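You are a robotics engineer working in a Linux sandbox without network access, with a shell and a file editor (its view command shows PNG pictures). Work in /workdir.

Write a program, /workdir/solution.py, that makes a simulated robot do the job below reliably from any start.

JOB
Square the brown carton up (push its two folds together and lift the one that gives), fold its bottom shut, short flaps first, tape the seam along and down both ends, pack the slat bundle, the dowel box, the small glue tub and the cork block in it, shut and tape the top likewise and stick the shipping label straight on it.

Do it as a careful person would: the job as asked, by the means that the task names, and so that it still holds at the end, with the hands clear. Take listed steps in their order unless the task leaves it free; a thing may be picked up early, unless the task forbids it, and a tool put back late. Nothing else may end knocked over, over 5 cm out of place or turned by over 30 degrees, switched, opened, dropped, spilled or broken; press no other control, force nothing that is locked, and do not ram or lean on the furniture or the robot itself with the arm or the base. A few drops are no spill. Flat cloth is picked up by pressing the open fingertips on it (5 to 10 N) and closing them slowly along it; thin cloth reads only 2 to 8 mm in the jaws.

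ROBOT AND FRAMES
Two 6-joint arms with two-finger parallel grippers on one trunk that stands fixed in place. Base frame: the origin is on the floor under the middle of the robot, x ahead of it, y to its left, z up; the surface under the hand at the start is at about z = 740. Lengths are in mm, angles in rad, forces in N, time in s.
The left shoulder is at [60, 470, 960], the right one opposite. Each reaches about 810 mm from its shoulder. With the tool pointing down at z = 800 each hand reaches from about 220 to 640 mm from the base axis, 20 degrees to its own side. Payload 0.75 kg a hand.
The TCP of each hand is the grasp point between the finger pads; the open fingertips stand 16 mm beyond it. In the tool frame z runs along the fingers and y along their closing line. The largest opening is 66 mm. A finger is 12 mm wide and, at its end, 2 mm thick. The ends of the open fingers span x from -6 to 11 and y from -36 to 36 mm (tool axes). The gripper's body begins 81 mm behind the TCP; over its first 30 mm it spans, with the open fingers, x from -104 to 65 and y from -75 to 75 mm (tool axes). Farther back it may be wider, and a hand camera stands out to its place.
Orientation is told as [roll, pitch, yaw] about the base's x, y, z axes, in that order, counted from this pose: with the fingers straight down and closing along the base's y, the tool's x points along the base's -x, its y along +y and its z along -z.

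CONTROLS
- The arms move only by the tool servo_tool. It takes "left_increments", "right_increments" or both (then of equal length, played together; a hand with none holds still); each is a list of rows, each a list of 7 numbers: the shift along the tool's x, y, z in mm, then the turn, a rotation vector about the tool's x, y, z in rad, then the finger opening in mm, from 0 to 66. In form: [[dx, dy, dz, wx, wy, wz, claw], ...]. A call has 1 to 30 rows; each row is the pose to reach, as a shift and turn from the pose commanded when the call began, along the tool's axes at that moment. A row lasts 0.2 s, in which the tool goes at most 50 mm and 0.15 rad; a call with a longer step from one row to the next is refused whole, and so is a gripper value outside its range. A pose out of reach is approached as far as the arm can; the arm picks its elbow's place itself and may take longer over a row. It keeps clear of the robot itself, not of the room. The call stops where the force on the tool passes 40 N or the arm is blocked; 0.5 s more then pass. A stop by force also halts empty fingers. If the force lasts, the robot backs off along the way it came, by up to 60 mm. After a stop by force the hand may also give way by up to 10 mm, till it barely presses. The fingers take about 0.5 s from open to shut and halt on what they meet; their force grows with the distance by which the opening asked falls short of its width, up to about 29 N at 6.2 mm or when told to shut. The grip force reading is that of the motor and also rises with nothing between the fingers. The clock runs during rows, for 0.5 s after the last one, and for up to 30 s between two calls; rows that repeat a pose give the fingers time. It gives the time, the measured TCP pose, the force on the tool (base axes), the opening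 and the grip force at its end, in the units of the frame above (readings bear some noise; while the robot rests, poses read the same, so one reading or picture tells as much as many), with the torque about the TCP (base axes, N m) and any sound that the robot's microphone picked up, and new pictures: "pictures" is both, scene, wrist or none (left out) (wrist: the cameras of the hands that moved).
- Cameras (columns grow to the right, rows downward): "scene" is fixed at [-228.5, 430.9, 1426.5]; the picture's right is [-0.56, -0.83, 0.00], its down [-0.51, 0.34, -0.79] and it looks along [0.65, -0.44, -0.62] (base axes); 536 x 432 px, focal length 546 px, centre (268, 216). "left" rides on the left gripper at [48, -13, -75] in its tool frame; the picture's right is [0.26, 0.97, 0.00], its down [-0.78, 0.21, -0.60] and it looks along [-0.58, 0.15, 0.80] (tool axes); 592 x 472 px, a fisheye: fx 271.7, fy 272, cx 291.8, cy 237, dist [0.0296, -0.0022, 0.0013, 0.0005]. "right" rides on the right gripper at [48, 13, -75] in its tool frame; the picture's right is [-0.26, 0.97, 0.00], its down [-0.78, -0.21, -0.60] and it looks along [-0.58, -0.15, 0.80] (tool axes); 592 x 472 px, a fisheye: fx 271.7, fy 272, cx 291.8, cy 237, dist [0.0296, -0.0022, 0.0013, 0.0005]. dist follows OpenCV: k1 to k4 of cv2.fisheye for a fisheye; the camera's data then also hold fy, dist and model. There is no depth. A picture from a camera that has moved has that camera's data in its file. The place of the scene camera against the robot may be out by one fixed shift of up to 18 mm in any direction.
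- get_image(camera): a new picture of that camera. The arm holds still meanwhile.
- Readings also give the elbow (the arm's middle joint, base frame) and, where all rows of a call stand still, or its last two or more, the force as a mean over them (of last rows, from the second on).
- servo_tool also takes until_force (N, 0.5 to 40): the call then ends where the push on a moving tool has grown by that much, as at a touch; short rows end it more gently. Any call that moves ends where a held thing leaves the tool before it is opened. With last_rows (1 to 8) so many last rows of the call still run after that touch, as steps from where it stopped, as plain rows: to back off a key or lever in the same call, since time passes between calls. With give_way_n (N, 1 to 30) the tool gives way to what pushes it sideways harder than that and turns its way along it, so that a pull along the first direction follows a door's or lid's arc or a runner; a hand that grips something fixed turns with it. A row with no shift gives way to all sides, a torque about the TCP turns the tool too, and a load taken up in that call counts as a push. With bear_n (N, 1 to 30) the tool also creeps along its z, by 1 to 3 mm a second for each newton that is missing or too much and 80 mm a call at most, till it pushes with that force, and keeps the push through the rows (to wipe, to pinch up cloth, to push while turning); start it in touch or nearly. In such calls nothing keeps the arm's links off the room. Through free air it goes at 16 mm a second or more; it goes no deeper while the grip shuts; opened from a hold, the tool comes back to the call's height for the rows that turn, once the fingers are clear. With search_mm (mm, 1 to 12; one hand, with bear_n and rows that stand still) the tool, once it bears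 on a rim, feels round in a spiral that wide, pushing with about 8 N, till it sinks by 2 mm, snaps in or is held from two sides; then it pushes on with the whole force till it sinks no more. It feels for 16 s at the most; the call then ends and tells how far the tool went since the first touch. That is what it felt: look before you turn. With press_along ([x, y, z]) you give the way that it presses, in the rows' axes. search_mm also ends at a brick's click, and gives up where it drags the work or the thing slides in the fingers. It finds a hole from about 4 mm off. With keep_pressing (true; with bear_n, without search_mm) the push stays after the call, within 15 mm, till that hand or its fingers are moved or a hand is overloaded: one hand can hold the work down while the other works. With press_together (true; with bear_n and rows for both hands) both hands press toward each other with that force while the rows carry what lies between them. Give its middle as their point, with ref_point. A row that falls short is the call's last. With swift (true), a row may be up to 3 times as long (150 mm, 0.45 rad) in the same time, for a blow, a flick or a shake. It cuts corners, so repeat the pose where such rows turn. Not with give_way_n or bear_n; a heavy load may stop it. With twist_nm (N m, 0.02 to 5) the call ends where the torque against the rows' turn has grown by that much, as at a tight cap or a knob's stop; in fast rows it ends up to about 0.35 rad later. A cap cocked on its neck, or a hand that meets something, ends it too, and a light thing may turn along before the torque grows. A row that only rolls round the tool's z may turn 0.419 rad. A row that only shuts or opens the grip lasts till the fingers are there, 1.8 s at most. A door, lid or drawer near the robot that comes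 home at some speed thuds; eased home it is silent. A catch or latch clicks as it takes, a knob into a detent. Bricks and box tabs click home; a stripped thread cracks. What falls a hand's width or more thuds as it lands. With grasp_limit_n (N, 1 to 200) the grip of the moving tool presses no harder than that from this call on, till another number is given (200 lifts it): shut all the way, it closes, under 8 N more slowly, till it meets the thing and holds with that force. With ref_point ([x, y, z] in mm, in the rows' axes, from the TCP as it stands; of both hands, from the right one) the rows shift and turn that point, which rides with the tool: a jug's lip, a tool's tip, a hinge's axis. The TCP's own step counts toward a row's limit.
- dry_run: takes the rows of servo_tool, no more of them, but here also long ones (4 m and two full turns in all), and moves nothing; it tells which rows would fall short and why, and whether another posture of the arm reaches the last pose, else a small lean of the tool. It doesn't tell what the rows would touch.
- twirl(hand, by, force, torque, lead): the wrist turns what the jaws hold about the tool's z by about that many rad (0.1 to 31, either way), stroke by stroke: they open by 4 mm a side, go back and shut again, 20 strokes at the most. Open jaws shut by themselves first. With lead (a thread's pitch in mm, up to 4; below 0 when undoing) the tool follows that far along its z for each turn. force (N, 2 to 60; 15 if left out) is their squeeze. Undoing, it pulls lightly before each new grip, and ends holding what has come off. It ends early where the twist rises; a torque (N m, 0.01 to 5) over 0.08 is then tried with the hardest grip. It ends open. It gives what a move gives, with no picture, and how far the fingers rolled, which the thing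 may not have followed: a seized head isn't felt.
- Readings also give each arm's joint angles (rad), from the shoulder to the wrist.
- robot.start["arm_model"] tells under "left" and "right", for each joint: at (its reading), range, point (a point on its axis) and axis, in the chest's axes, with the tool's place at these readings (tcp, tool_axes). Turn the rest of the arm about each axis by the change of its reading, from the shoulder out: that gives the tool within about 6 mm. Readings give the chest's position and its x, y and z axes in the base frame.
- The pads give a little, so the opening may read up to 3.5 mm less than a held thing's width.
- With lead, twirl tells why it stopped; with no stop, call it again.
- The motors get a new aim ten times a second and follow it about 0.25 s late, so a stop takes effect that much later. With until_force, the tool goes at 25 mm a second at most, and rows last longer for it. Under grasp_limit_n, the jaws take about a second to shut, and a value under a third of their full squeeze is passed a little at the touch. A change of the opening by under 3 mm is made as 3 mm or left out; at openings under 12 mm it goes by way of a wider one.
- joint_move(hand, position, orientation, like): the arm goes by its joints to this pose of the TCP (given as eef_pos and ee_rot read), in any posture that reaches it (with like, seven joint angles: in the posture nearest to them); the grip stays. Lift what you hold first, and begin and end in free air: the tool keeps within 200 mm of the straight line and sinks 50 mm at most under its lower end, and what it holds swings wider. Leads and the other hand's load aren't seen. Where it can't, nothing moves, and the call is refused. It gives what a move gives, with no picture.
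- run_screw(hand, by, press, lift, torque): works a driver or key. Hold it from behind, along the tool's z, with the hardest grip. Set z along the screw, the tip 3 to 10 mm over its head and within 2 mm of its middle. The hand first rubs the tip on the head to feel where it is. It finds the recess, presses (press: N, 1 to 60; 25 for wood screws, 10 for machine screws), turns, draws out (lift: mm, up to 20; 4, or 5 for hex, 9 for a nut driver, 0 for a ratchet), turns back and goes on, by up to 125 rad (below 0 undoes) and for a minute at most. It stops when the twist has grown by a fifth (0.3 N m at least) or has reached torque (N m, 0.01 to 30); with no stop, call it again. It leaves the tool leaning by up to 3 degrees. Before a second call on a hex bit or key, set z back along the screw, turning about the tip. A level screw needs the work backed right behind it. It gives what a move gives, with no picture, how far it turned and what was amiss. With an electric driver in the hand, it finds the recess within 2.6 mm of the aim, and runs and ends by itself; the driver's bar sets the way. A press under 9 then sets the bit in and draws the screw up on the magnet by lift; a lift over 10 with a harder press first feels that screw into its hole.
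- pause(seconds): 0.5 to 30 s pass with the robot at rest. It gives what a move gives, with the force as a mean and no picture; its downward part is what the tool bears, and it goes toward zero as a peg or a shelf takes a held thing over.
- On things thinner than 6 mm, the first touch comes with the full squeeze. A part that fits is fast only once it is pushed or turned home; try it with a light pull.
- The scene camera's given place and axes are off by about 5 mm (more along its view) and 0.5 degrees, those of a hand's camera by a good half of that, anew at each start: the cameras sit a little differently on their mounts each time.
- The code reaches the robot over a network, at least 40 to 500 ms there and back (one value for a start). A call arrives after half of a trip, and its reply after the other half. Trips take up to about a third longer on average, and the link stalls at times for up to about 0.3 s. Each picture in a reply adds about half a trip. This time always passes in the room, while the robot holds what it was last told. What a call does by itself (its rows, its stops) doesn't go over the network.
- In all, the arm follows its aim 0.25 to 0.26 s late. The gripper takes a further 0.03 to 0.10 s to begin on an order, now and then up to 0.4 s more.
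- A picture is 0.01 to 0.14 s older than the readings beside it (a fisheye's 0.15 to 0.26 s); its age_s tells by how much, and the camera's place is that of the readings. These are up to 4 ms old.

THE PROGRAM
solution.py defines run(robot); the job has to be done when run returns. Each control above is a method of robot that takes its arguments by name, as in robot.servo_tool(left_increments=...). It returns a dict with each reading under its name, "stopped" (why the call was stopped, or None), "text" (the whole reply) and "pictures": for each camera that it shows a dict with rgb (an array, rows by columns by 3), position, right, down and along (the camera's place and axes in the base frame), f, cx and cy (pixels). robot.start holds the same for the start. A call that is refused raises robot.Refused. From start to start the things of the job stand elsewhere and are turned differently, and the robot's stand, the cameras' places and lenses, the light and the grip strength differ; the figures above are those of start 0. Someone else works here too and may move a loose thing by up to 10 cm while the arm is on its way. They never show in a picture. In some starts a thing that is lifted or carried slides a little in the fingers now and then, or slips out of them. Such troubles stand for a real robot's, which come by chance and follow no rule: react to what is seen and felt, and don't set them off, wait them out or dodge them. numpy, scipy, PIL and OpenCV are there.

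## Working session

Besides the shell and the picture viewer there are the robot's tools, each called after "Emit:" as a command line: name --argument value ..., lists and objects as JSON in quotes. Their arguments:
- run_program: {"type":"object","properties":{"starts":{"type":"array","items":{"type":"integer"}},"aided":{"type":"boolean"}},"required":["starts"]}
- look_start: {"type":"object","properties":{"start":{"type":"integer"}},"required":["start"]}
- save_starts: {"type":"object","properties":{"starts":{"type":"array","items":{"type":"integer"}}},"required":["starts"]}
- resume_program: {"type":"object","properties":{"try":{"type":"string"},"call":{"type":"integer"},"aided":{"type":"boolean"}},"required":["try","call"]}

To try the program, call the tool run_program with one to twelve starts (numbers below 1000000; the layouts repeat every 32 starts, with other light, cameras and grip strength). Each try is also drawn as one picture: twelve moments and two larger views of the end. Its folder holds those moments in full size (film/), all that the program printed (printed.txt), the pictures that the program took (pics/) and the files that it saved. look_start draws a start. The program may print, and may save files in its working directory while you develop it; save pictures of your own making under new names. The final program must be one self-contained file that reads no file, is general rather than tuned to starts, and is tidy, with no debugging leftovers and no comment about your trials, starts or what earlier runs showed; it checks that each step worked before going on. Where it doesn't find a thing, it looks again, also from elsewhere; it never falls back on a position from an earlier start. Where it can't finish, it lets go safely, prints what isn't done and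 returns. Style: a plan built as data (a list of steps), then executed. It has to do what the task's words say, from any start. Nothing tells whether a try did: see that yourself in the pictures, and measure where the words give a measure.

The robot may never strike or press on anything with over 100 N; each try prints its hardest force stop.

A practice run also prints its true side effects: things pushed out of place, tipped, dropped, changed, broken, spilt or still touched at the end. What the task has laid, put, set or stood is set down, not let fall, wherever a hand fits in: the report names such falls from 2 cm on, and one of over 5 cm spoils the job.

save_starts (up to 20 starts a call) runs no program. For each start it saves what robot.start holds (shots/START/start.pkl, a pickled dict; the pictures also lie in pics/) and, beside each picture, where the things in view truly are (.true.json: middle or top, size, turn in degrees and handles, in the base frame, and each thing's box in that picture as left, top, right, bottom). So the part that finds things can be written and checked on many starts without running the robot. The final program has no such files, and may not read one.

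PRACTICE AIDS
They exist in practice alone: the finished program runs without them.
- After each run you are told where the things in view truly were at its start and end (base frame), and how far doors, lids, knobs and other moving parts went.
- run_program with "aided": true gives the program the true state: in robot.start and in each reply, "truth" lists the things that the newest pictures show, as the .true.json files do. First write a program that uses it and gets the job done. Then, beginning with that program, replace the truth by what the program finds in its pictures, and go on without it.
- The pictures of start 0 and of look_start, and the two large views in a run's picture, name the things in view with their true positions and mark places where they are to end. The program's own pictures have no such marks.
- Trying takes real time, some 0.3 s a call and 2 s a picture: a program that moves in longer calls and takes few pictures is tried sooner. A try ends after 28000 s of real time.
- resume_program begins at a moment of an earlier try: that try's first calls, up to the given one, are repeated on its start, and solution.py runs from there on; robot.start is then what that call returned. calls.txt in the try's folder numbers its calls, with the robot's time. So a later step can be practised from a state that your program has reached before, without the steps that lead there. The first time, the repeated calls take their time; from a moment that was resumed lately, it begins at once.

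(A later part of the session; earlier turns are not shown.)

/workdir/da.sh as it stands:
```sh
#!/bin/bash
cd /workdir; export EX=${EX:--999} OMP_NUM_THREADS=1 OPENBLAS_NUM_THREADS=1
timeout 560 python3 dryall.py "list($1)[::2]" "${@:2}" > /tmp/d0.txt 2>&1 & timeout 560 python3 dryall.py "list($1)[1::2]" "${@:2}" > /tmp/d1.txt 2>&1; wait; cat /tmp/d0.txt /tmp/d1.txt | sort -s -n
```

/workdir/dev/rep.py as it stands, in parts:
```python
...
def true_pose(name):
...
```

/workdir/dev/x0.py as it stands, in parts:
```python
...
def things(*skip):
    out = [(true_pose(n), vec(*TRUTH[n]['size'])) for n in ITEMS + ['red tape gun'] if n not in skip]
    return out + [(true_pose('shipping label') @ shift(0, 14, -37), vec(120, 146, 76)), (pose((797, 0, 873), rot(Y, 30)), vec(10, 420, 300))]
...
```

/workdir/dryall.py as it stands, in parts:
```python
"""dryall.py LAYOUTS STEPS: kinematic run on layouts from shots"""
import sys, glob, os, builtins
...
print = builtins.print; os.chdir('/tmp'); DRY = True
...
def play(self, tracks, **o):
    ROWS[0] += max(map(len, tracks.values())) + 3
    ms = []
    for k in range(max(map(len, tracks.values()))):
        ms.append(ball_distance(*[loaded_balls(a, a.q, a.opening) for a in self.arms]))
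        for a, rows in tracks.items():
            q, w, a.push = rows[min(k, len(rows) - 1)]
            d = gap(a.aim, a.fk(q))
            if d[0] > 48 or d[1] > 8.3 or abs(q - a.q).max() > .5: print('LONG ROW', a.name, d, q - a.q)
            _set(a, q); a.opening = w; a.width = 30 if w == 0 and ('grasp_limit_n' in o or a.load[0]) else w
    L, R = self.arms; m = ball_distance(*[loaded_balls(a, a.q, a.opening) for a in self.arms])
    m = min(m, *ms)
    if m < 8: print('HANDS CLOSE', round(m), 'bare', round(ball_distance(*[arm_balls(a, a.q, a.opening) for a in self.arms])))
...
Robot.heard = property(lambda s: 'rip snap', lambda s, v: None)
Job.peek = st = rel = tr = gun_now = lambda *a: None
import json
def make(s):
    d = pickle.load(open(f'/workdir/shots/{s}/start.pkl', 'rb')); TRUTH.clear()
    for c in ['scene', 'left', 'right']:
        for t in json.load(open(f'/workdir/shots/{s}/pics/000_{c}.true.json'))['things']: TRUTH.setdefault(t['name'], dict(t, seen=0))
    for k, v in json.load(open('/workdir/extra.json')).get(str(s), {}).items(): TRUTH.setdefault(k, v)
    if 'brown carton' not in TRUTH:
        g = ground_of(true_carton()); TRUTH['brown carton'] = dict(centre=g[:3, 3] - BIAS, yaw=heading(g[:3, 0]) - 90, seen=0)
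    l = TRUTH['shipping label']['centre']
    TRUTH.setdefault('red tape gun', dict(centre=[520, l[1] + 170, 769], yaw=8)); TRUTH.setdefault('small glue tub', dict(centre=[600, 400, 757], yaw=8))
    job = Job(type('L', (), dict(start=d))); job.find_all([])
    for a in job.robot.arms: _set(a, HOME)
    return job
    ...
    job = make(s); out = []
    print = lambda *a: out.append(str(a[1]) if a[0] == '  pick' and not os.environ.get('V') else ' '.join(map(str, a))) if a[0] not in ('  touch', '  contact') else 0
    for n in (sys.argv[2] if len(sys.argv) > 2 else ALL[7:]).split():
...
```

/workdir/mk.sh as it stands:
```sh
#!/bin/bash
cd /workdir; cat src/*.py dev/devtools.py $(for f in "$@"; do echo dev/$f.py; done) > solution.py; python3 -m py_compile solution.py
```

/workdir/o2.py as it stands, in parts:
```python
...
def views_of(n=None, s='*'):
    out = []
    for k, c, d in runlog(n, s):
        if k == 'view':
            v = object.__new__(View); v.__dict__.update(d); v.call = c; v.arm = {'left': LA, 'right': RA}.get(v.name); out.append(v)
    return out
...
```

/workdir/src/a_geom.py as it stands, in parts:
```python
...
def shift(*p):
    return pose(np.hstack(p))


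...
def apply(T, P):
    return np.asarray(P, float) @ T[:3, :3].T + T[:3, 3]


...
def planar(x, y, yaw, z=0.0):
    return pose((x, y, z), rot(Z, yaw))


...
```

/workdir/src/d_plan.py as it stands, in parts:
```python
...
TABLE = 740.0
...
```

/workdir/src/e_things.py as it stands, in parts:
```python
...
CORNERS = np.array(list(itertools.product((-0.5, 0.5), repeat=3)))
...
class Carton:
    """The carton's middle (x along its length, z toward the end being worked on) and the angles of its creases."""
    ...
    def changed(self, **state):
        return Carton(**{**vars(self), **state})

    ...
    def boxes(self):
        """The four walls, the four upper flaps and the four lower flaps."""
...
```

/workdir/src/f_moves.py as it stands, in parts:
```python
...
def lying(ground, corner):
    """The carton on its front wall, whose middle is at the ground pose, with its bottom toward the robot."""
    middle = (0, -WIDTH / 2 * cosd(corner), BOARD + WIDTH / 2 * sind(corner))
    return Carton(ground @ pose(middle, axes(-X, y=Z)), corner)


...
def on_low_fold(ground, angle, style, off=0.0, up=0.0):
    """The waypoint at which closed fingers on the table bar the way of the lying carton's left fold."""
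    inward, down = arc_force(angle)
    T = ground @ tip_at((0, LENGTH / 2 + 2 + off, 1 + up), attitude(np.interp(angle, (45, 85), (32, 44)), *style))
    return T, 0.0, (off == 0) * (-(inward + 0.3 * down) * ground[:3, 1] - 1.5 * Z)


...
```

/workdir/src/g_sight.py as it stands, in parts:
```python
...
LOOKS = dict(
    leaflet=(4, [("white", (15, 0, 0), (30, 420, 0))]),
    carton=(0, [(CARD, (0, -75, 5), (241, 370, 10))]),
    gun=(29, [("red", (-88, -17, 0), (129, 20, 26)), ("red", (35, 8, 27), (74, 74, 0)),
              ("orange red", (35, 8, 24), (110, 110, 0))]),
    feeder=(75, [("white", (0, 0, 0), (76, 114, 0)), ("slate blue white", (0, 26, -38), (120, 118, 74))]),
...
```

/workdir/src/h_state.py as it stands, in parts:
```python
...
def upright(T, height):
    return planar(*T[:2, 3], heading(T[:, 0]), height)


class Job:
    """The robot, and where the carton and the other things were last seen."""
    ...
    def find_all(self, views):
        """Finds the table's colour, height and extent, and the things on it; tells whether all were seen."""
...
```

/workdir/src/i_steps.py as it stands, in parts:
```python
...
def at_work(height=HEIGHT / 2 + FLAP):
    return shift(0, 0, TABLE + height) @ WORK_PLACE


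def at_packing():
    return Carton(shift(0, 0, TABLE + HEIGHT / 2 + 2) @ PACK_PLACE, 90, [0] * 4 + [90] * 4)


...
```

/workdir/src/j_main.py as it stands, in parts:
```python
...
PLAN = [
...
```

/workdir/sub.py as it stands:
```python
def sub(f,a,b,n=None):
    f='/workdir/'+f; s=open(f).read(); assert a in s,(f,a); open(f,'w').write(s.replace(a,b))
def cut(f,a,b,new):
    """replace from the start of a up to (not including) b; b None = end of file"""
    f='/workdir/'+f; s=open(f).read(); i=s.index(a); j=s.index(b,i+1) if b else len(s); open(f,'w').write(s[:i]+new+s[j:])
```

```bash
        robot.move({left: [(low, -2 * Z)], right: [(shift(height * Z) @ high, 0 * Z)]}, step=5, hold=1)
        robot.go(right, shift(height * Z + 19 * inward) @ high, step=5, hold=2)
        robot.go(right, shift((high[2, 3] + height - right.now[2, 3]) * Z) @ right.aim, hold=2)
        print('  contact', height, round(right.now[2, 3] - high[2, 3], 1))  #dev
        pressed = right.aim
        robot.move({left: [-force * inward - 2 * Z], right: [force * inward]}, hold=4)
        robot.go(right, shift(0, 0, 26) @ pressed, step=4, hold=3)
        if job.observe(*outcomes, corner=3).corner > 7:
            return
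        robot.move({left: [-2 * Z], right: [(pressed, 0 * Z)]}, step=4, hold=2)
    raise Failure("the fold does not give")


def square_up(job):
    """Opens the lying carton well past square, since its creases spring back. Meanwhile it slides to the right."""
    robot = job.robot
    left, right = robot.arms
    if job.carton.corner > 75:
        return
    angles = [a for a in (20, 32, 45, 58, 70, 80, 88, 95, 105, 117, 129, 140) if a > job.carton.corner + 5]

    def ways(carton, slide):
        ground = ground_of(carton)
        stages = [(ground, max(carton.corner, 2) if carton.corner > 7 else 2)]
        stages += [(ground @ shift(0, 8 - np.interp(a, (angles[0] - 8, 95), (0, slide)), 0), a) for a in angles]
        cartons = [lying(*stage) for stage in (stages[0], *stages, *[(stages[-1][0], a) for a in (120, 104, 104, 95, 88, 84)])]
        return dict(zip(robot.arms, squaring_paths(stages))), cartons

    wish = 130 * (job.carton.corner < 7)
    slide = max((130, 170, 90, 210, 50, 0), key=lambda slide: margin_of(job, *ways(job.carton, slide)) - abs(slide - wish) / 20)
    print('  slide', slide)  #dev
    paths = approach(job, lambda carton: ways(carton, slide))
    end = ground_of(ways(job.carton, slide)[1][-1])
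    job.mishaps = [job.carton, *(lying(end, corner) for corner in (84, 2, 20, 40, 62))]
    if job.carton.corner < 7:
        break_open(job, paths[left][1][0], paths[right][1][0])
    else:
        robot.move(part(paths, 0, 2), step=10, hold=2)
        robot.settle(left, right)
    last = len(paths[left]) - 3
    robot.move(part(paths, 2, last), step=7, hold=2)
    robot.move({left: [0 * Z], right: [-16 * Z + 2 * end[:3, 1]]}, hold=2)
    rel(job, '95', left, right)  #dev
    robot.go(left, *paths[left][last:], step=15)
    robot.go(right, *paths[right][last:-6], step=8, hold=6)
    robot.go(right, *paths[right][-6:], step=7, hold=2)
    require(job.observe(*job.mishaps[1:], corner=7).corner > 75, "the carton springs back")


def stand_up(job):
    """Stands the lying carton on its top flaps at the work place."""
    if job.carton.T[2, 2] < 0.5:
        stages = ((0.15, 70), (0.4, 100), (0.7, 90), (1, 45), (1, 2))
        carry(job, [shift(0, 0, height) @ blend(job.carton.T, at_work(), t) for t, height in stages], bend=14)


def carry(job, poses, bend=0):
    """Pinches a long flap with the hand that is better placed and takes the carton through these poses."""
    robot = job.robot

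    def ways(carton, arm):
        cartons = [carton.changed(T=T) for T in (carton.T, carton.T, *poses, poses[-1])]
        return {arm: pinch_paths(cartons[1:-1], bend)}, cartons

    arm = max(robot.arms, key=lambda arm: margin_of(job, *ways(job.carton, arm)))
    park(job, robot.other(arm))
    path = approach(job, lambda carton: ways(carton, arm))[arm]
    job.mishaps = [job.carton, job.carton.changed(T=poses[-1])]
    robot.go(arm, path[0], path[1][0], step=15, hold=2)
    robot.go(arm, 0.0, hold=4)
    arm.load = (0.05, 0 * Z)
    robot.go(arm, *path[2:-2], step=14, hold=2)
    grip = inv(job.observe(job.carton.changed(T=poses[-2]), spread=ALOFT).T) @ arm.aim
    robot.go(arm, poses[-2] @ grip, step=10)
    robot.go(arm, poses[-1] @ grip, step=8, hold=2)
    arm.load = (0.0, 0 * Z)
    robot.go(arm, path[-1][1], hold=3)
    withdraw(robot, arm, 70)
    job.observe(job.carton.changed(T=poses[-1]))
    job.mishaps = []


def slide_to_work(job):
    goal = at_work(job.carton.T[2, 3] - TABLE)
    if not near(job.carton.T, goal):
        carry(job, [blend(job.carton.T, goal, t) for t in (0.5, 1)])
    require(near(job.carton.T, goal, 25, 8), "the carton is not at the work place")


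''')
sub(f,'''          (0, 0.1, 1.55, 0, 1.55, 0)]
''','''          (0, 0.1, 1.55, 0, 1.55, 0)]

# For each item: its place along the carton and toward its front, the height of what lies below, the grip's offset.
SLOTS = dict(slat=(-42, 0, 0, 36), dowel=(42, 26, 0, 10), tub=(-42, 36, 30, 0), cork=(42, 26, 34, 10))
''')
cut(f,'def fold_short_flaps',None,'''def fold_short_flaps(job):
    """Creases both short flaps; the right hand stays on the far one."""
    robot, angles = job.robot, np.linspace(0, 93, 9)
    left, right = robot.arms
    if job.carton.trapped:
        return

    def ways(carton):
        carton = carton.changed(corner=90)
        return ({left: short_flap_paths(carton, 3, angles), right: short_flap_paths(carton, 1, angles)},
                [carton.folded(angle) for angle in (0, 0, *angles)])

    paths = approach(job, ways)
    robot.move(paths, step=7)
    robot.call("pause", seconds=15)
    robot.go(left, *paths[left][-2:-5:-1], (paths[left][-5][0], 0 * Z), backed(paths[left][-5], 40), step=10, hold=1)
    carton = job.carton.changed(corner=np.clip(job.carton.corner, 87, 93))
    flaps = job.observe(carton.folded(94, *carton.flaps[[0, 2]], 55), flaps=(3, 25, 3, 25)).flaps
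    require(flaps[1] > 75 and flaps[3] > 30, "the short flaps are not folded")


def lever(job, i):
    """Tips a long flap over the short ones with the left hand; gives a function that takes the hand away again."""
    robot, left = job.robot, job.robot.left

    def ways(carton):
        return {left: lever_paths(carton, i)}, [carton.folded(90, *(angle, -5)[::1 - i]) for angle in [0] * 7 + [35] * 3]

    path, hinge = approach(job, ways)[left], job.carton.hinge(i)
    robot.go(left, *path, step=6, hold=2)

    def leave():
        moved = job.carton.hinge(i) @ inv(hinge)
        robot.go(left, *((moved @ T, opening, 0 * Z) for T, opening, _ in path[-2:-5:-1] + path[2::-1]), step=8)

    return leave


def tuck_front_flap(job):
    """Bends the front flap a little over the far short flap, if the carton's skew lets that rise into its way."""
    if job.carton.corner > 89 and not job.carton.trapped:
        leave = lever(job, 2)
        job.robot.call("pause", seconds=15)
        job.observe(job.carton.folded(96, job.carton.flaps[0], 38))
        leave()
        job.observe(job.carton.folded(96, job.carton.flaps[0], 13, 68), flaps=(3, 3, 8, 10))


def fold_front_flap(job):
    """Folds the front flap and holds it down; meanwhile the tipped back flap keeps the short flaps from rising."""
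    robot = job.robot
    left, right = robot.arms
    leave = None if job.carton.trapped else lever(job, 0)
    if leave:
        withdraw(robot, right, 40)
        flaps = job.observe(job.carton.folded(88, 33, job.carton.flaps[2], 92), flaps=(14, 12, 3, 0)).flaps
        require(flaps[0] > 18 and flaps[1] > 72, "the back flap does not keep the short flaps down")
    angles = np.linspace(job.carton.flaps[2], 90, 10)

    def ways(carton):
        return {right: front_flap_paths(carton, angles)}, [carton.folded(90, 35, a) for a in (*angles[[0, 0]], *angles)]

    path = approach(job, ways)[right]
    robot.move({right: path, left: [left.push - bool(leave) * push * (1, 1, 0) for _, _, push in path]}, step=7)
    robot.go(right, -22 * Z)
    outcomes = (job.carton.folded(90, job.carton.flaps[0], angle) for angle in (90, angles[0]))
    require(job.observe(*outcomes, flaps=(3, 0, 3, 0)).flaps[2] > 75, "the front flap does not go down")
    if leave:
        leave()
        job.carton = job.carton.folded(90, 13, 90)


def fold_back_flap(job):
    """Folds the back flap; then the left hand holds both long flaps down."""
    robot, angles = job.robot, np.linspace(max(job.carton.flaps[0] - 13, 0), 90, 10)
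    left, right = robot.arms

    def ways(carton):
        return ({left: back_flap_paths(carton.folded(90, angles[0]), angles)},
                [carton.folded(90, a, 90) for a in (*angles[[0, 0]], *angles, 90, 90)])

    paths = approach(job, ways)
    paths[right] = [right.push - push * (1, 1, 0) for _, _, push in paths[left]]
    robot.move(paths, step=7, hold=2)
    withdraw(robot, right)
    check_shut(job)


def check_shut(job):
    outcomes = (job.carton.folded(90, *angles) for angles in ((90, 90), (90, 50), (50, 90), (50, 50), (13, 50)))
    require(job.observe(*outcomes, flaps=(3, 0, 3, 0)).flaps[[0, 2]].min() > 75, "the long flaps do not stay down")
    job.carton = job.carton.folded(90, 90, 90)


def pick(job, arm, name, ways, hold):
    """Takes a thing up; ways gives the paths down to it, and hold is the tool's pose in the thing's axes."""
    robot = job.robot
    for _ in range(7):
        if arm in job.held:
            return
        T = locate(job, arm, name)
        path = enter(job, arm, ways(T), without=name, enough=10)
        if not job.spot(name, job.glance(arm)) or not near(job.things[name], T):
            continue
        path = job.ways_back[arm] = [(job.things[name] @ inv(T) @ tool, opening) for tool, opening in path]
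        for waypoint in path[1:]:
            robot.go(arm, waypoint, step=12, hold=2)
            robot.settle(arm)
        robot.go(arm, 0.0, hold=6, grasp_limit_n=SQUEEZES[name])
        print('  grip', name, arm.width, arm.squeeze, (arm.now - arm.aim)[:3, 3].round(1))  #dev
        job.hold(arm, name, inv(hold))
        try:
            if abs(arm.width - GRIP_WIDTHS[name]) < 7:
                robot.go(arm, path[1][0], path[0][0], step=10, hold=1)
                continue
        except Slip:
            pass
        job.let_go(arm, path[0][1])
        robot.go(arm, path[0])
    raise Failure(f"the {name} does not stay in the hand")


def set_down(job, arm, paths, opening=None):
    """Lowers what the hand holds along one of these paths, lets go of it and returns the way it came."""
    robot = job.robot
    path = enter(job, arm, [[(T, 0.0) for T, _ in path] for path in paths], enough=10)
    job.see_grip(arm)
    robot.go(arm, *path[1:-1], step=15, hold=2)
    robot.settle(arm)
    robot.go(arm, path[-1], step=6, hold=2)
    print('  down', (arm.now - arm.aim)[:3, 3].round(1))  #dev
    job.let_go(arm, opening or paths[0][0][1])
    robot.go(arm, *(T for T, _ in path[-2::-1]), step=15, hold=1, grasp_limit_n=200)


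def put_back(job):
    """Sets what the hands hold down where they took it."""
    for arm in list(job.held):
        set_down(job, arm, [job.ways_back[arm]])


def take_gun(job):
    pick(job, job.robot.right, "gun", gun_paths, GUN_HOLD)


def tape_seam(job):
    """Tapes up the far wall, along the seam and down the near wall; the tape is heard as it unrolls and is cut."""
    robot = job.robot
    left, right = robot.arms

    def stroke(*places):
        robot.heard = ""
        robot.go(right, *(roller_at(job.carton, *place) for place in places), step=5, hold=3)
        if not right.push.any():
            robot.settle(right, within=3)
        'DRY' in globals() or print('  s', places[-1], ((right.now - right.aim)[:3, 3] @ job.carton.T[:3, :3]).round(), right.width, robot.heard.replace('heard: ', ' '))  #dev
        return robot.heard

    outline = [(145, -10, -2), (130, 70, 0), (35, 59, 10)]
    approach(job, lambda carton: ({right: [[roller_at(carton, *place) for place in outline]]}, ()))
    job.see_grip(right)
    for force in (11, 15, 19):
        stroke((126, -10, -2), (126, -10, -2, -force))
        if "rip" in stroke((126, 42, -2, -force)):
            break
        stroke((145, 42, -2), (145, -10, -2))
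    else:
        raise Failure("the tape does not stick")
    stroke((128, 42, -2), (132, 70, 0))
    stroke((107, 68, 8))
    job.see_grip(right)  #dev
    stroke((107, 59, 8), (107, 59, 8, 0, -14))
    stroke((35, 59, 10, 0, -14))
    withdraw(robot, left)
    robot.go(left, *enter(job, left, pin_paths(job.carton)), step=8, hold=1)
    job.observe()
    stroke((-111, 59, 12, 0, -14))
    stroke((-111, 59, 12), (-113, 65, 12), (-134, 64, 45))
    stroke((-134, 46, 62))
    job.see_grip(right)  #dev
    stroke((-126, 46, 62, 8))
    stroke((-126, 0, 62, 8))
    require(any("snap" in stroke((-126, 0, *cut)) for cut in ((46, 8), (40, 10), (34, 13))), "the tape is not cut")
    robot.go(right, *(roller_at(job.carton, *place) for place in ((-150, 0, 40), (-145, 85, 36), (60, 120, 10))), step=12)
    withdraw(robot, left)
    check_shut(job)


def turn_over(job):
    """Squeezes the carton between both hands, rolls it over and sets it on its bottom at the packing place."""
    robot = job.robot
    left, right = robot.arms
    if job.carton.flaps[4] > 45:
        return
    air, goal = planar(420, 0, -24, TABLE + 220), shift(0, 0, 1) @ at_packing().T @ turn(Y, 180)

    def ways(carton, sense):
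        rolls = [air @ turn(Y, sense * angle, -30 * Z) for angle in range(0, 181, 30)]
        poses = [carton.T, carton.T, blend(shift(0, 0, 40) @ carton.T, air, 0.2), *rolls, shift(0, 0, 50) @ goal, goal, goal]
        cartons = [carton.changed(T=T) for T in poses]
        return {left: [squeeze_path(cartons, 1, 0.0, (0.7, aside)) for aside in (0, 0.3, -0.3)],
                right: [squeeze_path(cartons, -1, 32.0, slant, -sense * roll)
                        for slant in ((0.08, 0.04), (0.12, 0), (0.09, 0.1)) for roll in (90, 105, 120, 75, -90)]}, cartons

    sense = max((1, -1), key=lambda sense: margin_of(job, *ways(job.carton, sense)))
    paths = approach(job, lambda carton: ways(carton, sense), enough=12)
    job.mishaps = [job.carton.changed(T=goal).turned_over().turned_round(), job.carton]
    robot.move({arm: [path[0], path[1][0], *np.linspace(0 * Z, path[1][2], 8)] for arm, path in paths.items()}, step=6, hold=2)
    robot.move(part(paths, 2, -1), step=10, hold=2)
    robot.move({arm: [*np.linspace(arm.push, 0 * Z, 8), path[-1]] for arm, path in paths.items()}, step=8, hold=1)
    for arm in robot.arms:
        withdraw(robot, arm)
    require(job.observe(*job.mishaps).flaps[4] > 45, "the carton has not turned over")
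    job.mishaps = []


def pack(job, name):
    left, offset = job.robot.left, SLOTS[name][3]
    if name in job.things and packing_margin(job, name, locate(job, left, name)) < 0:
        move_item(job, name, work_room())
    pick(job, left, name, lambda T: grasp_paths(name, T, PACK_LEAN, offset), top_hold(name, PACK_LEAN, offset))
    path = approach(job, lambda carton: ({left: [stow_path(carton, name, *SLOTS[name])]}, ()), enough=10)[left]
    set_down(job, left, [path], min(left.width + 14, 66.0))
    peek(job, name)  #dev
    del job.things[name]


def label_places(carton):
    return [carton.T @ planar(0, -34, yaw, HEIGHT / 2 + 2) for yaw in (90, -90)]


def take_label(job):
    robot, right = job.robot, job.robot.right
    holds = [hold for hold in label_holds()
             if any(margin_of(job, {right: label_paths(T, [hold])}) > 6 for T in label_places(job.carton))]
    for _ in range(5):
        if right in job.held:
            return
        T = locate(job, right, "feeder")
        number = reach(job, {right: label_paths(T, holds)}, without="feeder", enough=10)[right]
        job.spot("feeder", job.glance(right))
        if near(job.things["feeder"], T):
            path = job.ways_back[right] = label_paths(job.things["feeder"], holds)[number]
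            for waypoint in path[:2]:
                robot.go(right, waypoint, step=10, hold=2)
                robot.settle(right)
            robot.go(right, 0.0, hold=5)
            job.hold(right, "label", inv(holds[number]))
            robot.go(right, path[2], step=6, hold=2)
            peek(job, 'label')  #dev
    raise Failure("the label does not come off the feeder")


def stick_label(job):
    """Lays the label on; the left hand tacks it down before the right one lets go, and then presses all over it."""
    robot = job.robot
    left, right = robot.arms
    grip = job.held[right][1]

    def ways(carton):
        return {right: [[(T, 0.0) for T, _ in path[::-1]] for place in label_places(carton)
                        for path in label_paths(shift(0, 0, 6) @ place, [inv(grip)])]}, ()

    watch(job, left, job.carton.T[:3, 3], 380)
    (above, _), (down, _), (out, _) = approach(job, ways)[right]
    robot.go(right, above, down, step=6, hold=2)
    robot.settle(right)
    right.cargo, place = right.cargo[:0], shift(0, 0, -6) @ down @ grip
    tack = enter(job, left, press_paths(place, [(0, 25)]))
    robot.go(left, *tack[:4], step=6, hold=2)
    job.let_go(right, (shift(0, 0, 5) @ down, 12.0))
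    del job.things["label"]
    robot.go(right, shift(0, 0, 5) @ out, step=6)
    robot.go(left, *tack[4:], step=6)
    park(job, right)
    robot.go(left, *enter(job, left, press_paths(place, list(itertools.product((-18, 18), range(-44, 45, 22))))), step=8)
    withdraw(robot, left)
    peek(job, 'label')  #dev


def return_gun(job):
    """Puts the gun where it lay at first, having pushed the carton away from there."""
    robot, right = job.robot, job.robot.right
    if right not in job.held and near(locate(job, right, "gun"), job.gun_home, 25, 12):
        return
    put_back(job)
    goal = at_work(job.carton.T[2, 3] - TABLE) @ shift(0, 140, 0)

    def ways(carton):
        cartons = [carton.changed(T=blend(carton.T, goal, t)) for t in (0, 0, 0, 1)]
        return {right: shove_paths(cartons)}, cartons

    if not near(job.carton.T, goal, 50, 90):
        robot.move(approach(job, ways), step=10)
        withdraw(robot, right)
        job.observe(job.carton.changed(T=goal))
    take_gun(job)
    set_down(job, right, gun_paths(job.gun_home))
    require(near(locate(job, right, "gun"), job.gun_home, 25, 12), "the gun is not in its place")
''')
sub('src/e_things.py','''    def folded(self, short, back=0, front=0):
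        return self.changed(flaps=np.r_[back, short, front, short, self.flaps[4:]])
''','''    def folded(self, far, back=0, front=0, near=None):
        return self.changed(flaps=np.r_[back, far, front, near or far, self.flaps[4:]])

    @property
    def trapped(self):
        """Whether a long flap leans over the short ones far enough to keep them down."""
        return self.flaps[[0, 2]].max() > 26
''')
sub('src/e_things.py','SQUEEZES =','GRIP_WIDTHS = dict(slat=45, dowel=51, tub=54, cork=49, gun=21)\nSQUEEZES =')
sub('src/h_state.py','''                raise Failure(f"the {name} is not to be seen")
''','''                return False
''')
sub('src/h_state.py','''np.float32(corners[:, :2]))
''','''np.float32(corners[:, :2]))
        report_all(self, views)  #dev
        return True
''')
sub('src/h_state.py','and all things on it."""','and the things on it; tells whether all were seen."""')
sub(f,'np.concatenate([placed(*box) for box in filled(name)])','np.concatenate([placed(T, box_balls(np.maximum(size, 30))) for T, size in boxes_of(name, np.eye(4))])')
E
./py /tmp/e.py && cat > src/j_main.py <<'E'


# ---------------------------------------------------------------- plan

SHUTTING = [put_back, slide_to_work, fold_short_flaps, tuck_front_flap, fold_front_flap, fold_back_flap, take_gun,
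            tape_seam]
PLAN = [
    ("find the things", [survey]),
    ("make room for the carton", [put_back, make_room]),
    ("square the carton up", [square_up, stand_up]),
    ("shut and tape the bottom", SHUTTING),
    ("turn the carton over", [put_back, park, turn_over, park]),
    ("pack the slat bundle", [partial(pack, name="slat")]),
    ("pack the dowel box", [partial(pack, name="dowel")]),
    ("pack the glue tub", [partial(pack, name="tub")]),
    ("pack the cork block", [partial(pack, name="cork")]),
    ("shut and tape the top", SHUTTING),
    ("lay the tape gun down", [put_back, park]),
    ("stick the label on", [take_label, stick_label]),
    ("tidy up", [park, return_gun, park]),
]
TRIES = 4


def let_go_of_all(job):
    """Takes the hands off the work; what they still hold stays in them."""
    robot = job.robot
    for arm in robot.arms:
        if arm in job.held and arm.width < GRIP_WIDTHS.get(job.held[arm][0], 0) - 10:
            job.let_go(arm, 66.0)
    robot.move({arm: [0 * Z] for arm in robot.arms})
    for arm in robot.arms:
        if arm not in job.held:
            arm.load = (0.0, 0 * Z)
            robot.go(arm, max(arm.opening, 32.0), hold=2)
            withdraw(robot, arm, 50)
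        withdraw(robot, arm, 80, Z)


def start_afresh(job):
    """After a mishap, takes the hands away and finds out how the carton and the other things are now."""
    let_go_of_all(job)
    if job.carton:
        park(job)
        for arm in job.robot.arms:
            watch(job, arm, job.carton.T[:3, 3], 380)
        job.observe(*job.mishaps, corner=8, flaps=40 * (job.carton.T[2, 2] > 0.9 and not job.mishaps))
        views = job.glance(*job.robot.arms)
        for name in set(job.things) - {"leaflet"}:
            job.spot(name, views)


def succeeds(job, title, steps):
    try:
        for step in steps:
            step(job)
    except Failure as failure:
        print(f"Trying to {title}: {failure}.")
        return False
    return True


def run(robot):
    job = Job(robot)
    for n, (title, steps) in enumerate(PLAN):
        if not any(succeeds(job, title, [start_afresh] * (attempt > 0) + steps) for attempt in range(TRIES)):
            succeeds(job, "let go", [let_go_of_all, put_back])
            print("Not done:", "; ".join(title for title, _ in PLAN[n:]))
            return
E
sed -i 's/^import re$/import re\nfrom functools import partial/' src/a_geom.py
cat > dev/rep.py <<'E'

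NAMES = dict(slat='slat bundle', dowel='dowel box', tub='small glue tub', cork='cork block', gun='red tape gun', feeder='shipping label', label='shipping label')
FRAME = [np.eye(4)]
def true_pose(name):
    t = TRUTH[NAMES.get(name, name)]; return FRAME[0] @ pose(t['centre'], rot(Z, t['yaw']))
def fresh(name, n=2): return NAMES[name] in TRUTH and TRUTH[NAMES[name]]['seen'] >= DEV['calls'] - n
def explain(options, scenes, idle=None):
    tracks = []
    for arm, paths in options.items():
        rs = [rate(arm, p, scenes) for p in paths]; k = int(np.argmax([r[0] for r in rs])); m, qs = rs[k]; p = paths[k]
        print(arm.name, [round(max(-99, r[0])) for r in rs][:16])
        if qs is None:
            print('   ', [max([round(ease(arm, q)) for q in arm.postures(w[0])], default=None) for w in p]); continue
        print('  ease', [round(ease(arm, q)) for q in qs]); print('  dist', [round(s.clearance(arm_balls(arm, q, w[1]))) for q, w, s in zip(qs, p, itertools.cycle(scenes))])
        d, n, B = min((s.distance(b[None]), n, tuple(b)) for n, (q, s) in enumerate(zip(qs, itertools.cycle(scenes))) for b in arm_balls(arm, q, 0)[len(FINGER_BALLS):]); print('  ball', round(d), n, np.round(B), apply(inv(arm.fk(qs[n])), B[:3]).round())
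        tracks.append([loaded_balls(arm, q, w[1]) for q, w in zip(qs, p)])
    if idle and tracks: tracks.append([loaded_balls(idle, idle.q, idle.width)] * len(tracks[0]))
    if len(tracks) == 2: print('  hands', [round(d) for d in map(ball_distance, *tracks)])
def true_carton(since=3):
    fr = {n[13:]: t for n, t in TRUTH.items() if n.startswith('brown carton') and 'centre' in t and t['seen'] >= max(x['seen'] for x in TRUTH.values()) - since}
    sides = ['back', 'right', 'front', 'left']
    a = [180 - t['now'] if n == 'back wall' else t['now'] for n, t in fr.items() if n.endswith('wall')]
    names = [s + ' wall' if s != 'front' else '' for s in sides] + [f'{s} {e} flap' for e in ('bottom', 'top') for s in sides]
    c = Carton(np.eye(4), np.mean(a) if a else 90, [TRUTH.get('brown carton ' + n, {}).get('now', 0) for n in names[4:]])
    P = np.array([(T[:3, 3], apply(FRAME[0], fr[n]['centre'])) for n, (T, _) in zip(names, c.boxes()) if n in fr]); m = P.mean(0)
    U, _, V = np.linalg.svd((P[:, 1] - m[1]).T @ (P[:, 0] - m[0])); R = U @ np.diag([1, 1, np.linalg.det(U @ V)]) @ V
    return c.changed(T=pose(m[1] - R @ m[0], R))
def nearest_telling(c, like): return min((c, c.turned_round(), c.turned_over(), c.turned_over().turned_round()), key=lambda k: gap(k.T, like.T)[1])
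def I(a): return ' '.join(str(int(round(x))) for x in np.ravel(a))
def tell(c): return f"{I(c.T[:3, 3])} y{heading(c.T[:3, 0]):.0f} c{c.corner:.0f} [{I(c.flaps[:4])}]"
def safe(f):
    def g(*a):
        try: f(*a)
        except Exception as e: print('  ?', f.__name__, repr(e)[:60])
    return g
@safe
def report_all(job, views):
    print('\n  rise', job.robot.left.rise[2].round(1))
    if TRUTH:
        FRAME[0] = np.eye(4); ks = [k for k in job.things if NAMES.get(k) in TRUTH]
        P = np.array([(true_pose(k)[:2, 3], job.things[k][:2, 3]) for k in ks]); ok = norm(P[:, 0] - P[:, 1]) < 25; m = P[ok].mean(0); a, b = (P[ok] - m).transpose(1, 0, 2)
        R = rot(Z, np.degrees(np.arctan2((a[:, 0] * b[:, 1] - a[:, 1] * b[:, 0]).sum(), (a * b).sum())))
        job.frame = FRAME[0] = pose(np.r_[m[1], 0] - R @ np.r_[m[0], 0], R)
        print('  found', *[f"{k} {norm((job.things[k] - true_pose(k))[:2, 3]):.1f}" for k in ks])
@safe
def report_carton(job, views, expected, result):
    s, share, c = result; o = f"  C#{DEV['calls']} {s:.0f} {share:.2f} {tell(c)}"
    LOG.append(('carton', DEV['calls'], dict(expected=[vars(e) for e in expected], got=vars(c), tints={v.arm.name if v.arm else 'scene': job.tints[v.arm] for v in views}, frame=FRAME[0])))
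    if TRUTH:
        t = nearest_telling(true_carton(2), c); d = gap(t.T, c.T)
        o += f' e{d[0]:.1f}' if d[0] < 4 and d[1] < 2 and abs(t.corner - c.corner) < 3 and abs(t.flaps - c.flaps).max() < 7 else f' TRUE {tell(t)} {I(t.flaps[4:])} a{d[1]:.0f}'
    print(o)
@safe
def report_thing(job, name, score, share, T):
    o = f"  L#{DEV['calls']} {name} {score:.0f} {share:.2f} {I(T[:3, 3])} y{heading(T[:, 0]):.0f}"
    if TRUTH and fresh(name): G = true_pose(name); o += f" e {I((T - G)[:3, 3])} y{wrap(heading(T[:, 0]) - heading(G[:, 0]), 180) * (name != 'tub'):.0f}" + (' TILT' * (TRUTH[NAMES[name]]['tilt'] > 3))
    print(o)
@safe
def report_grip(job, arm, score, share, T):
    name, grip = job.held[arm]; N = arm.now @ grip; D = inv(N) @ T
    o = f"  G#{DEV['calls']} {name} {score:.0f} {share:.2f} d {I(D[:3, 3])} r {np.degrees(rotvec(D)).round(1)} w{arm.width}"
    if TRUTH and fresh(name): o += f" true {I(apply(inv(N), true_pose(name)[:3, 3]))}"
    print(o)
@safe
def peek(job, name):
    if not TRUTH or 'DRY' in globals(): return
    job.robot.look(job.robot.right if job.held else job.robot.left); t = TRUTH[NAMES[name]]; G = true_pose(name)
    N = job.robot.right.now @ job.held[job.robot.right][1] if job.held else job.carton.T
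    print('  P', name, fresh(name, 0), I(apply(inv(N), G[:3, 3])), 'yaw', round(wrap(heading(G[:, 0]) - heading(N[:, 0]), 360)), 'tilt', t['tilt'])
@safe
def rel(job, tag, *arms):
    if not TRUTH or 'DRY' in globals(): return
    R = job.carton.T[:3, :3]; job.robot.look(arms[0]); c = nearest_telling(true_carton(0), job.carton)
    print('  R', tag, *[I((a.now - a.aim)[:3, 3] @ R) + ';' for a in arms], tell(c))
def upgrade(job):
    FRAME[0] = getattr(job, 'frame', np.eye(4)); return job
def run(link):
    job, done = restore(link); job = job or Job(link); n0, k0 = map(int, done.split()[0].split('.')) if done else (0, -1)
    def wrapped(n, k, step):
        def f(job):
            DEV['step'] = getattr(step, '__name__', None) or step.keywords['name']; c = DEV['calls']; step(job)
            if DEV['calls'] > c: checkpoint(job, f"{n}.{k} {DEV['step']}")
        return f
    try:
        for n, (title, steps) in list(enumerate(PLAN))[n0:STOP]:
            steps = [wrapped(n, k, s) for k, s in enumerate(steps)]
            if not any(succeeds(job, title, [wrapped(n, -1, start_afresh)] + steps if attempt else steps[(k0 + 1) * (n == n0):]) for attempt in range(TRIES)):
                succeeds(job, 'let go', [let_go_of_all, put_back]); print('NOT DONE', title); break
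        else: print('ALL DONE', round(time.process_time()))
    except Exception: print('CRASH', traceback.format_exc()[-900:])
    finally: pickle.dump(LOG, open('log.pkl', 'wb'))
E
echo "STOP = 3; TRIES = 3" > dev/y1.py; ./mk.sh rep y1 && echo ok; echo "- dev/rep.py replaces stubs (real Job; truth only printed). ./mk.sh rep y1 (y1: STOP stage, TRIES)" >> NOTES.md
```

```text
a_geom.py
b_robot.py
c_view.py
d_plan.py
e_things.py
f_moves.py
g_sight.py
h_state.py
i_steps.py
ok
```

```bash
cd /workdir && cat > /tmp/e.py <<'E'
from sub import *
f='dryall.py'
sub(f,"a.width = 30 if w == 0 and ('grasp_limit_n' in o or a.load[0]) else w","a.width = (21 if a.name == 'right' else 50) if w == 0 and ('grasp_limit_n' in o or len(a.cargo) > 1) else w")
sub(f,"Job.peek = st = rel = tr = gun_now = lambda *a: None","""def _obs(s, *e, **k):
    s.carton = e[0] if e else s.carton
    if s.carton.T[2, 2] > .9 and s.carton.corner == 84: s.carton = s.carton.changed(corner=83)
    return s.carton
def _spot(s, name, *a, **k): s.things[name] = upright(s.things[name], TABLE + LOOKS[name][0]); return True
Job.observe, Job.spot, Job.glance, Job.see_grip = _obs, _spot, lambda *a: [], lambda s, arm: s.held[arm][1]""")
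sub(f,"g[:3, 3] - BIAS","g[:3, 3]")
sub(f,"; job.find_all([])","""
    job.things = {k: true_pose(k) for k in NAMES if k != 'label'}; t = TRUTH.get('leaflet', dict(centre=[830, TRUTH['brown carton']['centre'][1] - 60, 873], yaw=-90))
    job.things['leaflet'] = planar(*t['centre'][:2], t['yaw'] + 90, 744) @ shift(-96, 0, 0); t = TRUTH['brown carton']
    job.carton = lying(planar(*t['centre'][:2], t['yaw'] + 90, TABLE), 2); job.gun_home = job.things['gun']
    job.ground = cv2.convexHull(np.float32(np.concatenate([apply(T, CORNERS * size) for T, size in job.boxes()])[:, :2]))""")
cut(f,"    print = lambda *a: out",None,'''    print = lambda *a, **k: out.append(str(round(max(a[1], -99))) if a[0] == '  pick' and not os.environ.get('V') else ' '.join(map(str, a))) if a[0] not in ('  touch', '  contact', '  grip', '  down') else 0
    try:
        for n, (title, steps) in enumerate(PLAN):
            if n == 0: continue
            if len(sys.argv) > 2 and str(n) not in sys.argv[2].split(','):
                if n == 2: job.carton = Carton(at_work(), 83)
                if n == 3: job.carton = Carton(at_work(), 87, [90] * 4 + [0] * 4)
                if n == 4: job.carton = at_packing().changed(corner=93)
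                if 5 <= n <= 8: job.things.pop(steps[0].keywords['name'])
                if n == 9: job.carton = Carton(at_work(47.5), 93, [90] * 8)
                continue
            out.append(f'|{n}:'); t = time.time()
            for step in steps: step(job)
            if time.time() - t > 15: out.append(f'({time.time() - t:.0f}s)')
    except Failure as e: out.append(f'FAIL {e}')
    builtins.print(s, *out, flush=True, sep=os.environ.get('V') and '\\n' or ' ')
''')
import json,pickle
from o2 import *
ex=json.load(open('/workdir/extra.json'))
for s in (0,2,5,9,19):
    th=[v for v in views_of(82,s) if v.step=='survey'][-1].truth; ex[str(s)]={k:dict(v,seen=0) for k,v in th.items() if not k.startswith('brown carton ')}
json.dump(ex,open('/workdir/extra.json','w'))
E
./py /tmp/e.py && time ./da.sh '[15,2]' | sed 's/array//g; s/  */ /g'
```

```text
2 |1: spot slat 8.0 (([435., 415.]), 45) 10 10 spot gun 10.0 (([ 505., -290.]), -15) 6 10 |2: slide 130 -2 FAIL the hands cannot get there
15 |1: spot gun 9.7 (([ 555., -290.]), -15) 7 10 |2: slide 130 -3 FAIL the hands cannot get there
real	0m6.592s
user	0m11.033s
sys	0m0.118s
```

```bash
cd /workdir && EX=0 V=1 ./da.sh '[15,2]' | sed 's/array//g; s/  */ /g'
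```

```text
|1:
 spot gun 9.7 (([ 555., -290.]), -15)
 pick 7.1 r0
 pick 10.0 r0
|2:
 slide 130
 pick -2.6 l0 r0
left [-3, -3, -6, -5, -5, -6, -11, -11, -11, -11]
 ease [34, 30, 30, 29, 29, 29, 30, 31, 31, 30, 31, 37, 45]
 dist [69, 32, 42, 48, 48, 40, 32, 26, 20, 6, -3, 54, 83]
 ball -3 10 [418. 110. 870. 12.] [ 15. -64. -93.]
right [32, 24, 18, 32, 35, 6, 1, 23, 33, 1]
 ease [58, 53, 57, 59, 61, 63, 63, 63, 63, 62, 61, 59, 56, 53, 59, 61, 61, 63, 66, 61]
 dist [58, 33, 66, 79, 88, 88, 88, 89, 89, 89, 89, 89, 89, 88, 89, 89, 89, 91, 106, 147]
 ball 49 1 [ 470. -252. 841. 12.] [-15. -64. -93.]
 hands [304, 304, 290, 280, 261, 247, 233, 219, 205, 189, 177, 212, 257]
FAIL the hands cannot get there
|1:
 spot slat 8.0 (([435., 415.]), 45)
 pick 9.8 l3
 pick 10.0 l0
 spot gun 10.0 (([ 505., -290.]), -15)
 pick 6.0 r6
 pick 10.0 r0
|2:
 slide 130
 pick -2.4 l0 r0
left [-2, -2, -5, -5, -5, -5, -11, -11, -11, -11]
 ease [45, 41, 40, 39, 38, 39, 40, 41, 41, 40, 41, 49, 58]
 dist [57, 36, 37, 38, 39, 36, 32, 26, 20, 6, -3, 54, 80]
 ball -3 10 [400. 129. 870. 12.] [ 15. -64. -93.]
right [20, 20, 6, 36, 36, 5, 8, 42, 40, 2]
 ease [54, 50, 53, 55, 56, 57, 58, 57, 57, 56, 55, 54, 53, 51, 53, 55, 55, 56, 59, 66]
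 dist [66, 40, 51, 51, 52, 52, 52, 53, 53, 53, 53, 53, 53, 53, 53, 53, 53, 55, 72, 121]
 ball 42 1 [ 384. -237. 831. 12.] [ 15. 64. -93.]
 hands [304, 304, 289, 279, 260, 246, 232, 218, 204, 188, 176, 211, 256]
FAIL the hands cannot get there
2
15
```

```bash
cd /workdir && cat > /tmp/e.py <<'E'
from sub import *
sub('src/f_moves.py','(45, 85), (32, 44)','(45, 85), (32, 45)')
sub('src/i_steps.py','70, 80, 88, 95, 105,','70, 82, 92, 105,')
sub('src/i_steps.py','(angles[0] - 8, 95)','(angles[0] - 8, 92)')
E
./py /tmp/e.py; ./mk.sh rep y1; time ./da.sh '[15,2]' | sed 's/array//g; s/  */ /g'
```

```text
2 |1: spot slat 8.0 (([435., 415.]), 45) 10 10 spot gun 10.0 (([ 505., -290.]), -15) 6 10 |2: slide 130 0 9 |3: 6 16 18 15 8 20 20 |4: 10 11 |5: 10 0 0 |6: 10 3 3 |7: 10 6 6 |8: 10 4 4 |9: 20 6 5 16 20 20 8 20 20 |10: 10 |11: 10 20 18 19 18 |12: -99 right [-99, -99, -99, -99] [13, -1, 0, 16] FAIL the hands cannot get there
15 |1: spot gun 9.7 (([ 555., -290.]), -15) 7 10 |2: slide 130 0 19 |3: 6 16 18 15 7 20 20 |4: 10 11 |5: 10 0 0 |6: 10 3 3 |7: 6 6 6 |8: 10 4 4 |9: 20 6 5 16 20 20 7 20 20 |10: 8 |11: 10 20 14 19 18 |12: -99 right [-99, -99, -99, -99] [13, -1, 0, 16] FAIL the hands cannot get there
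real	0m16.438s
user	0m28.932s
sys	0m0.142s
```

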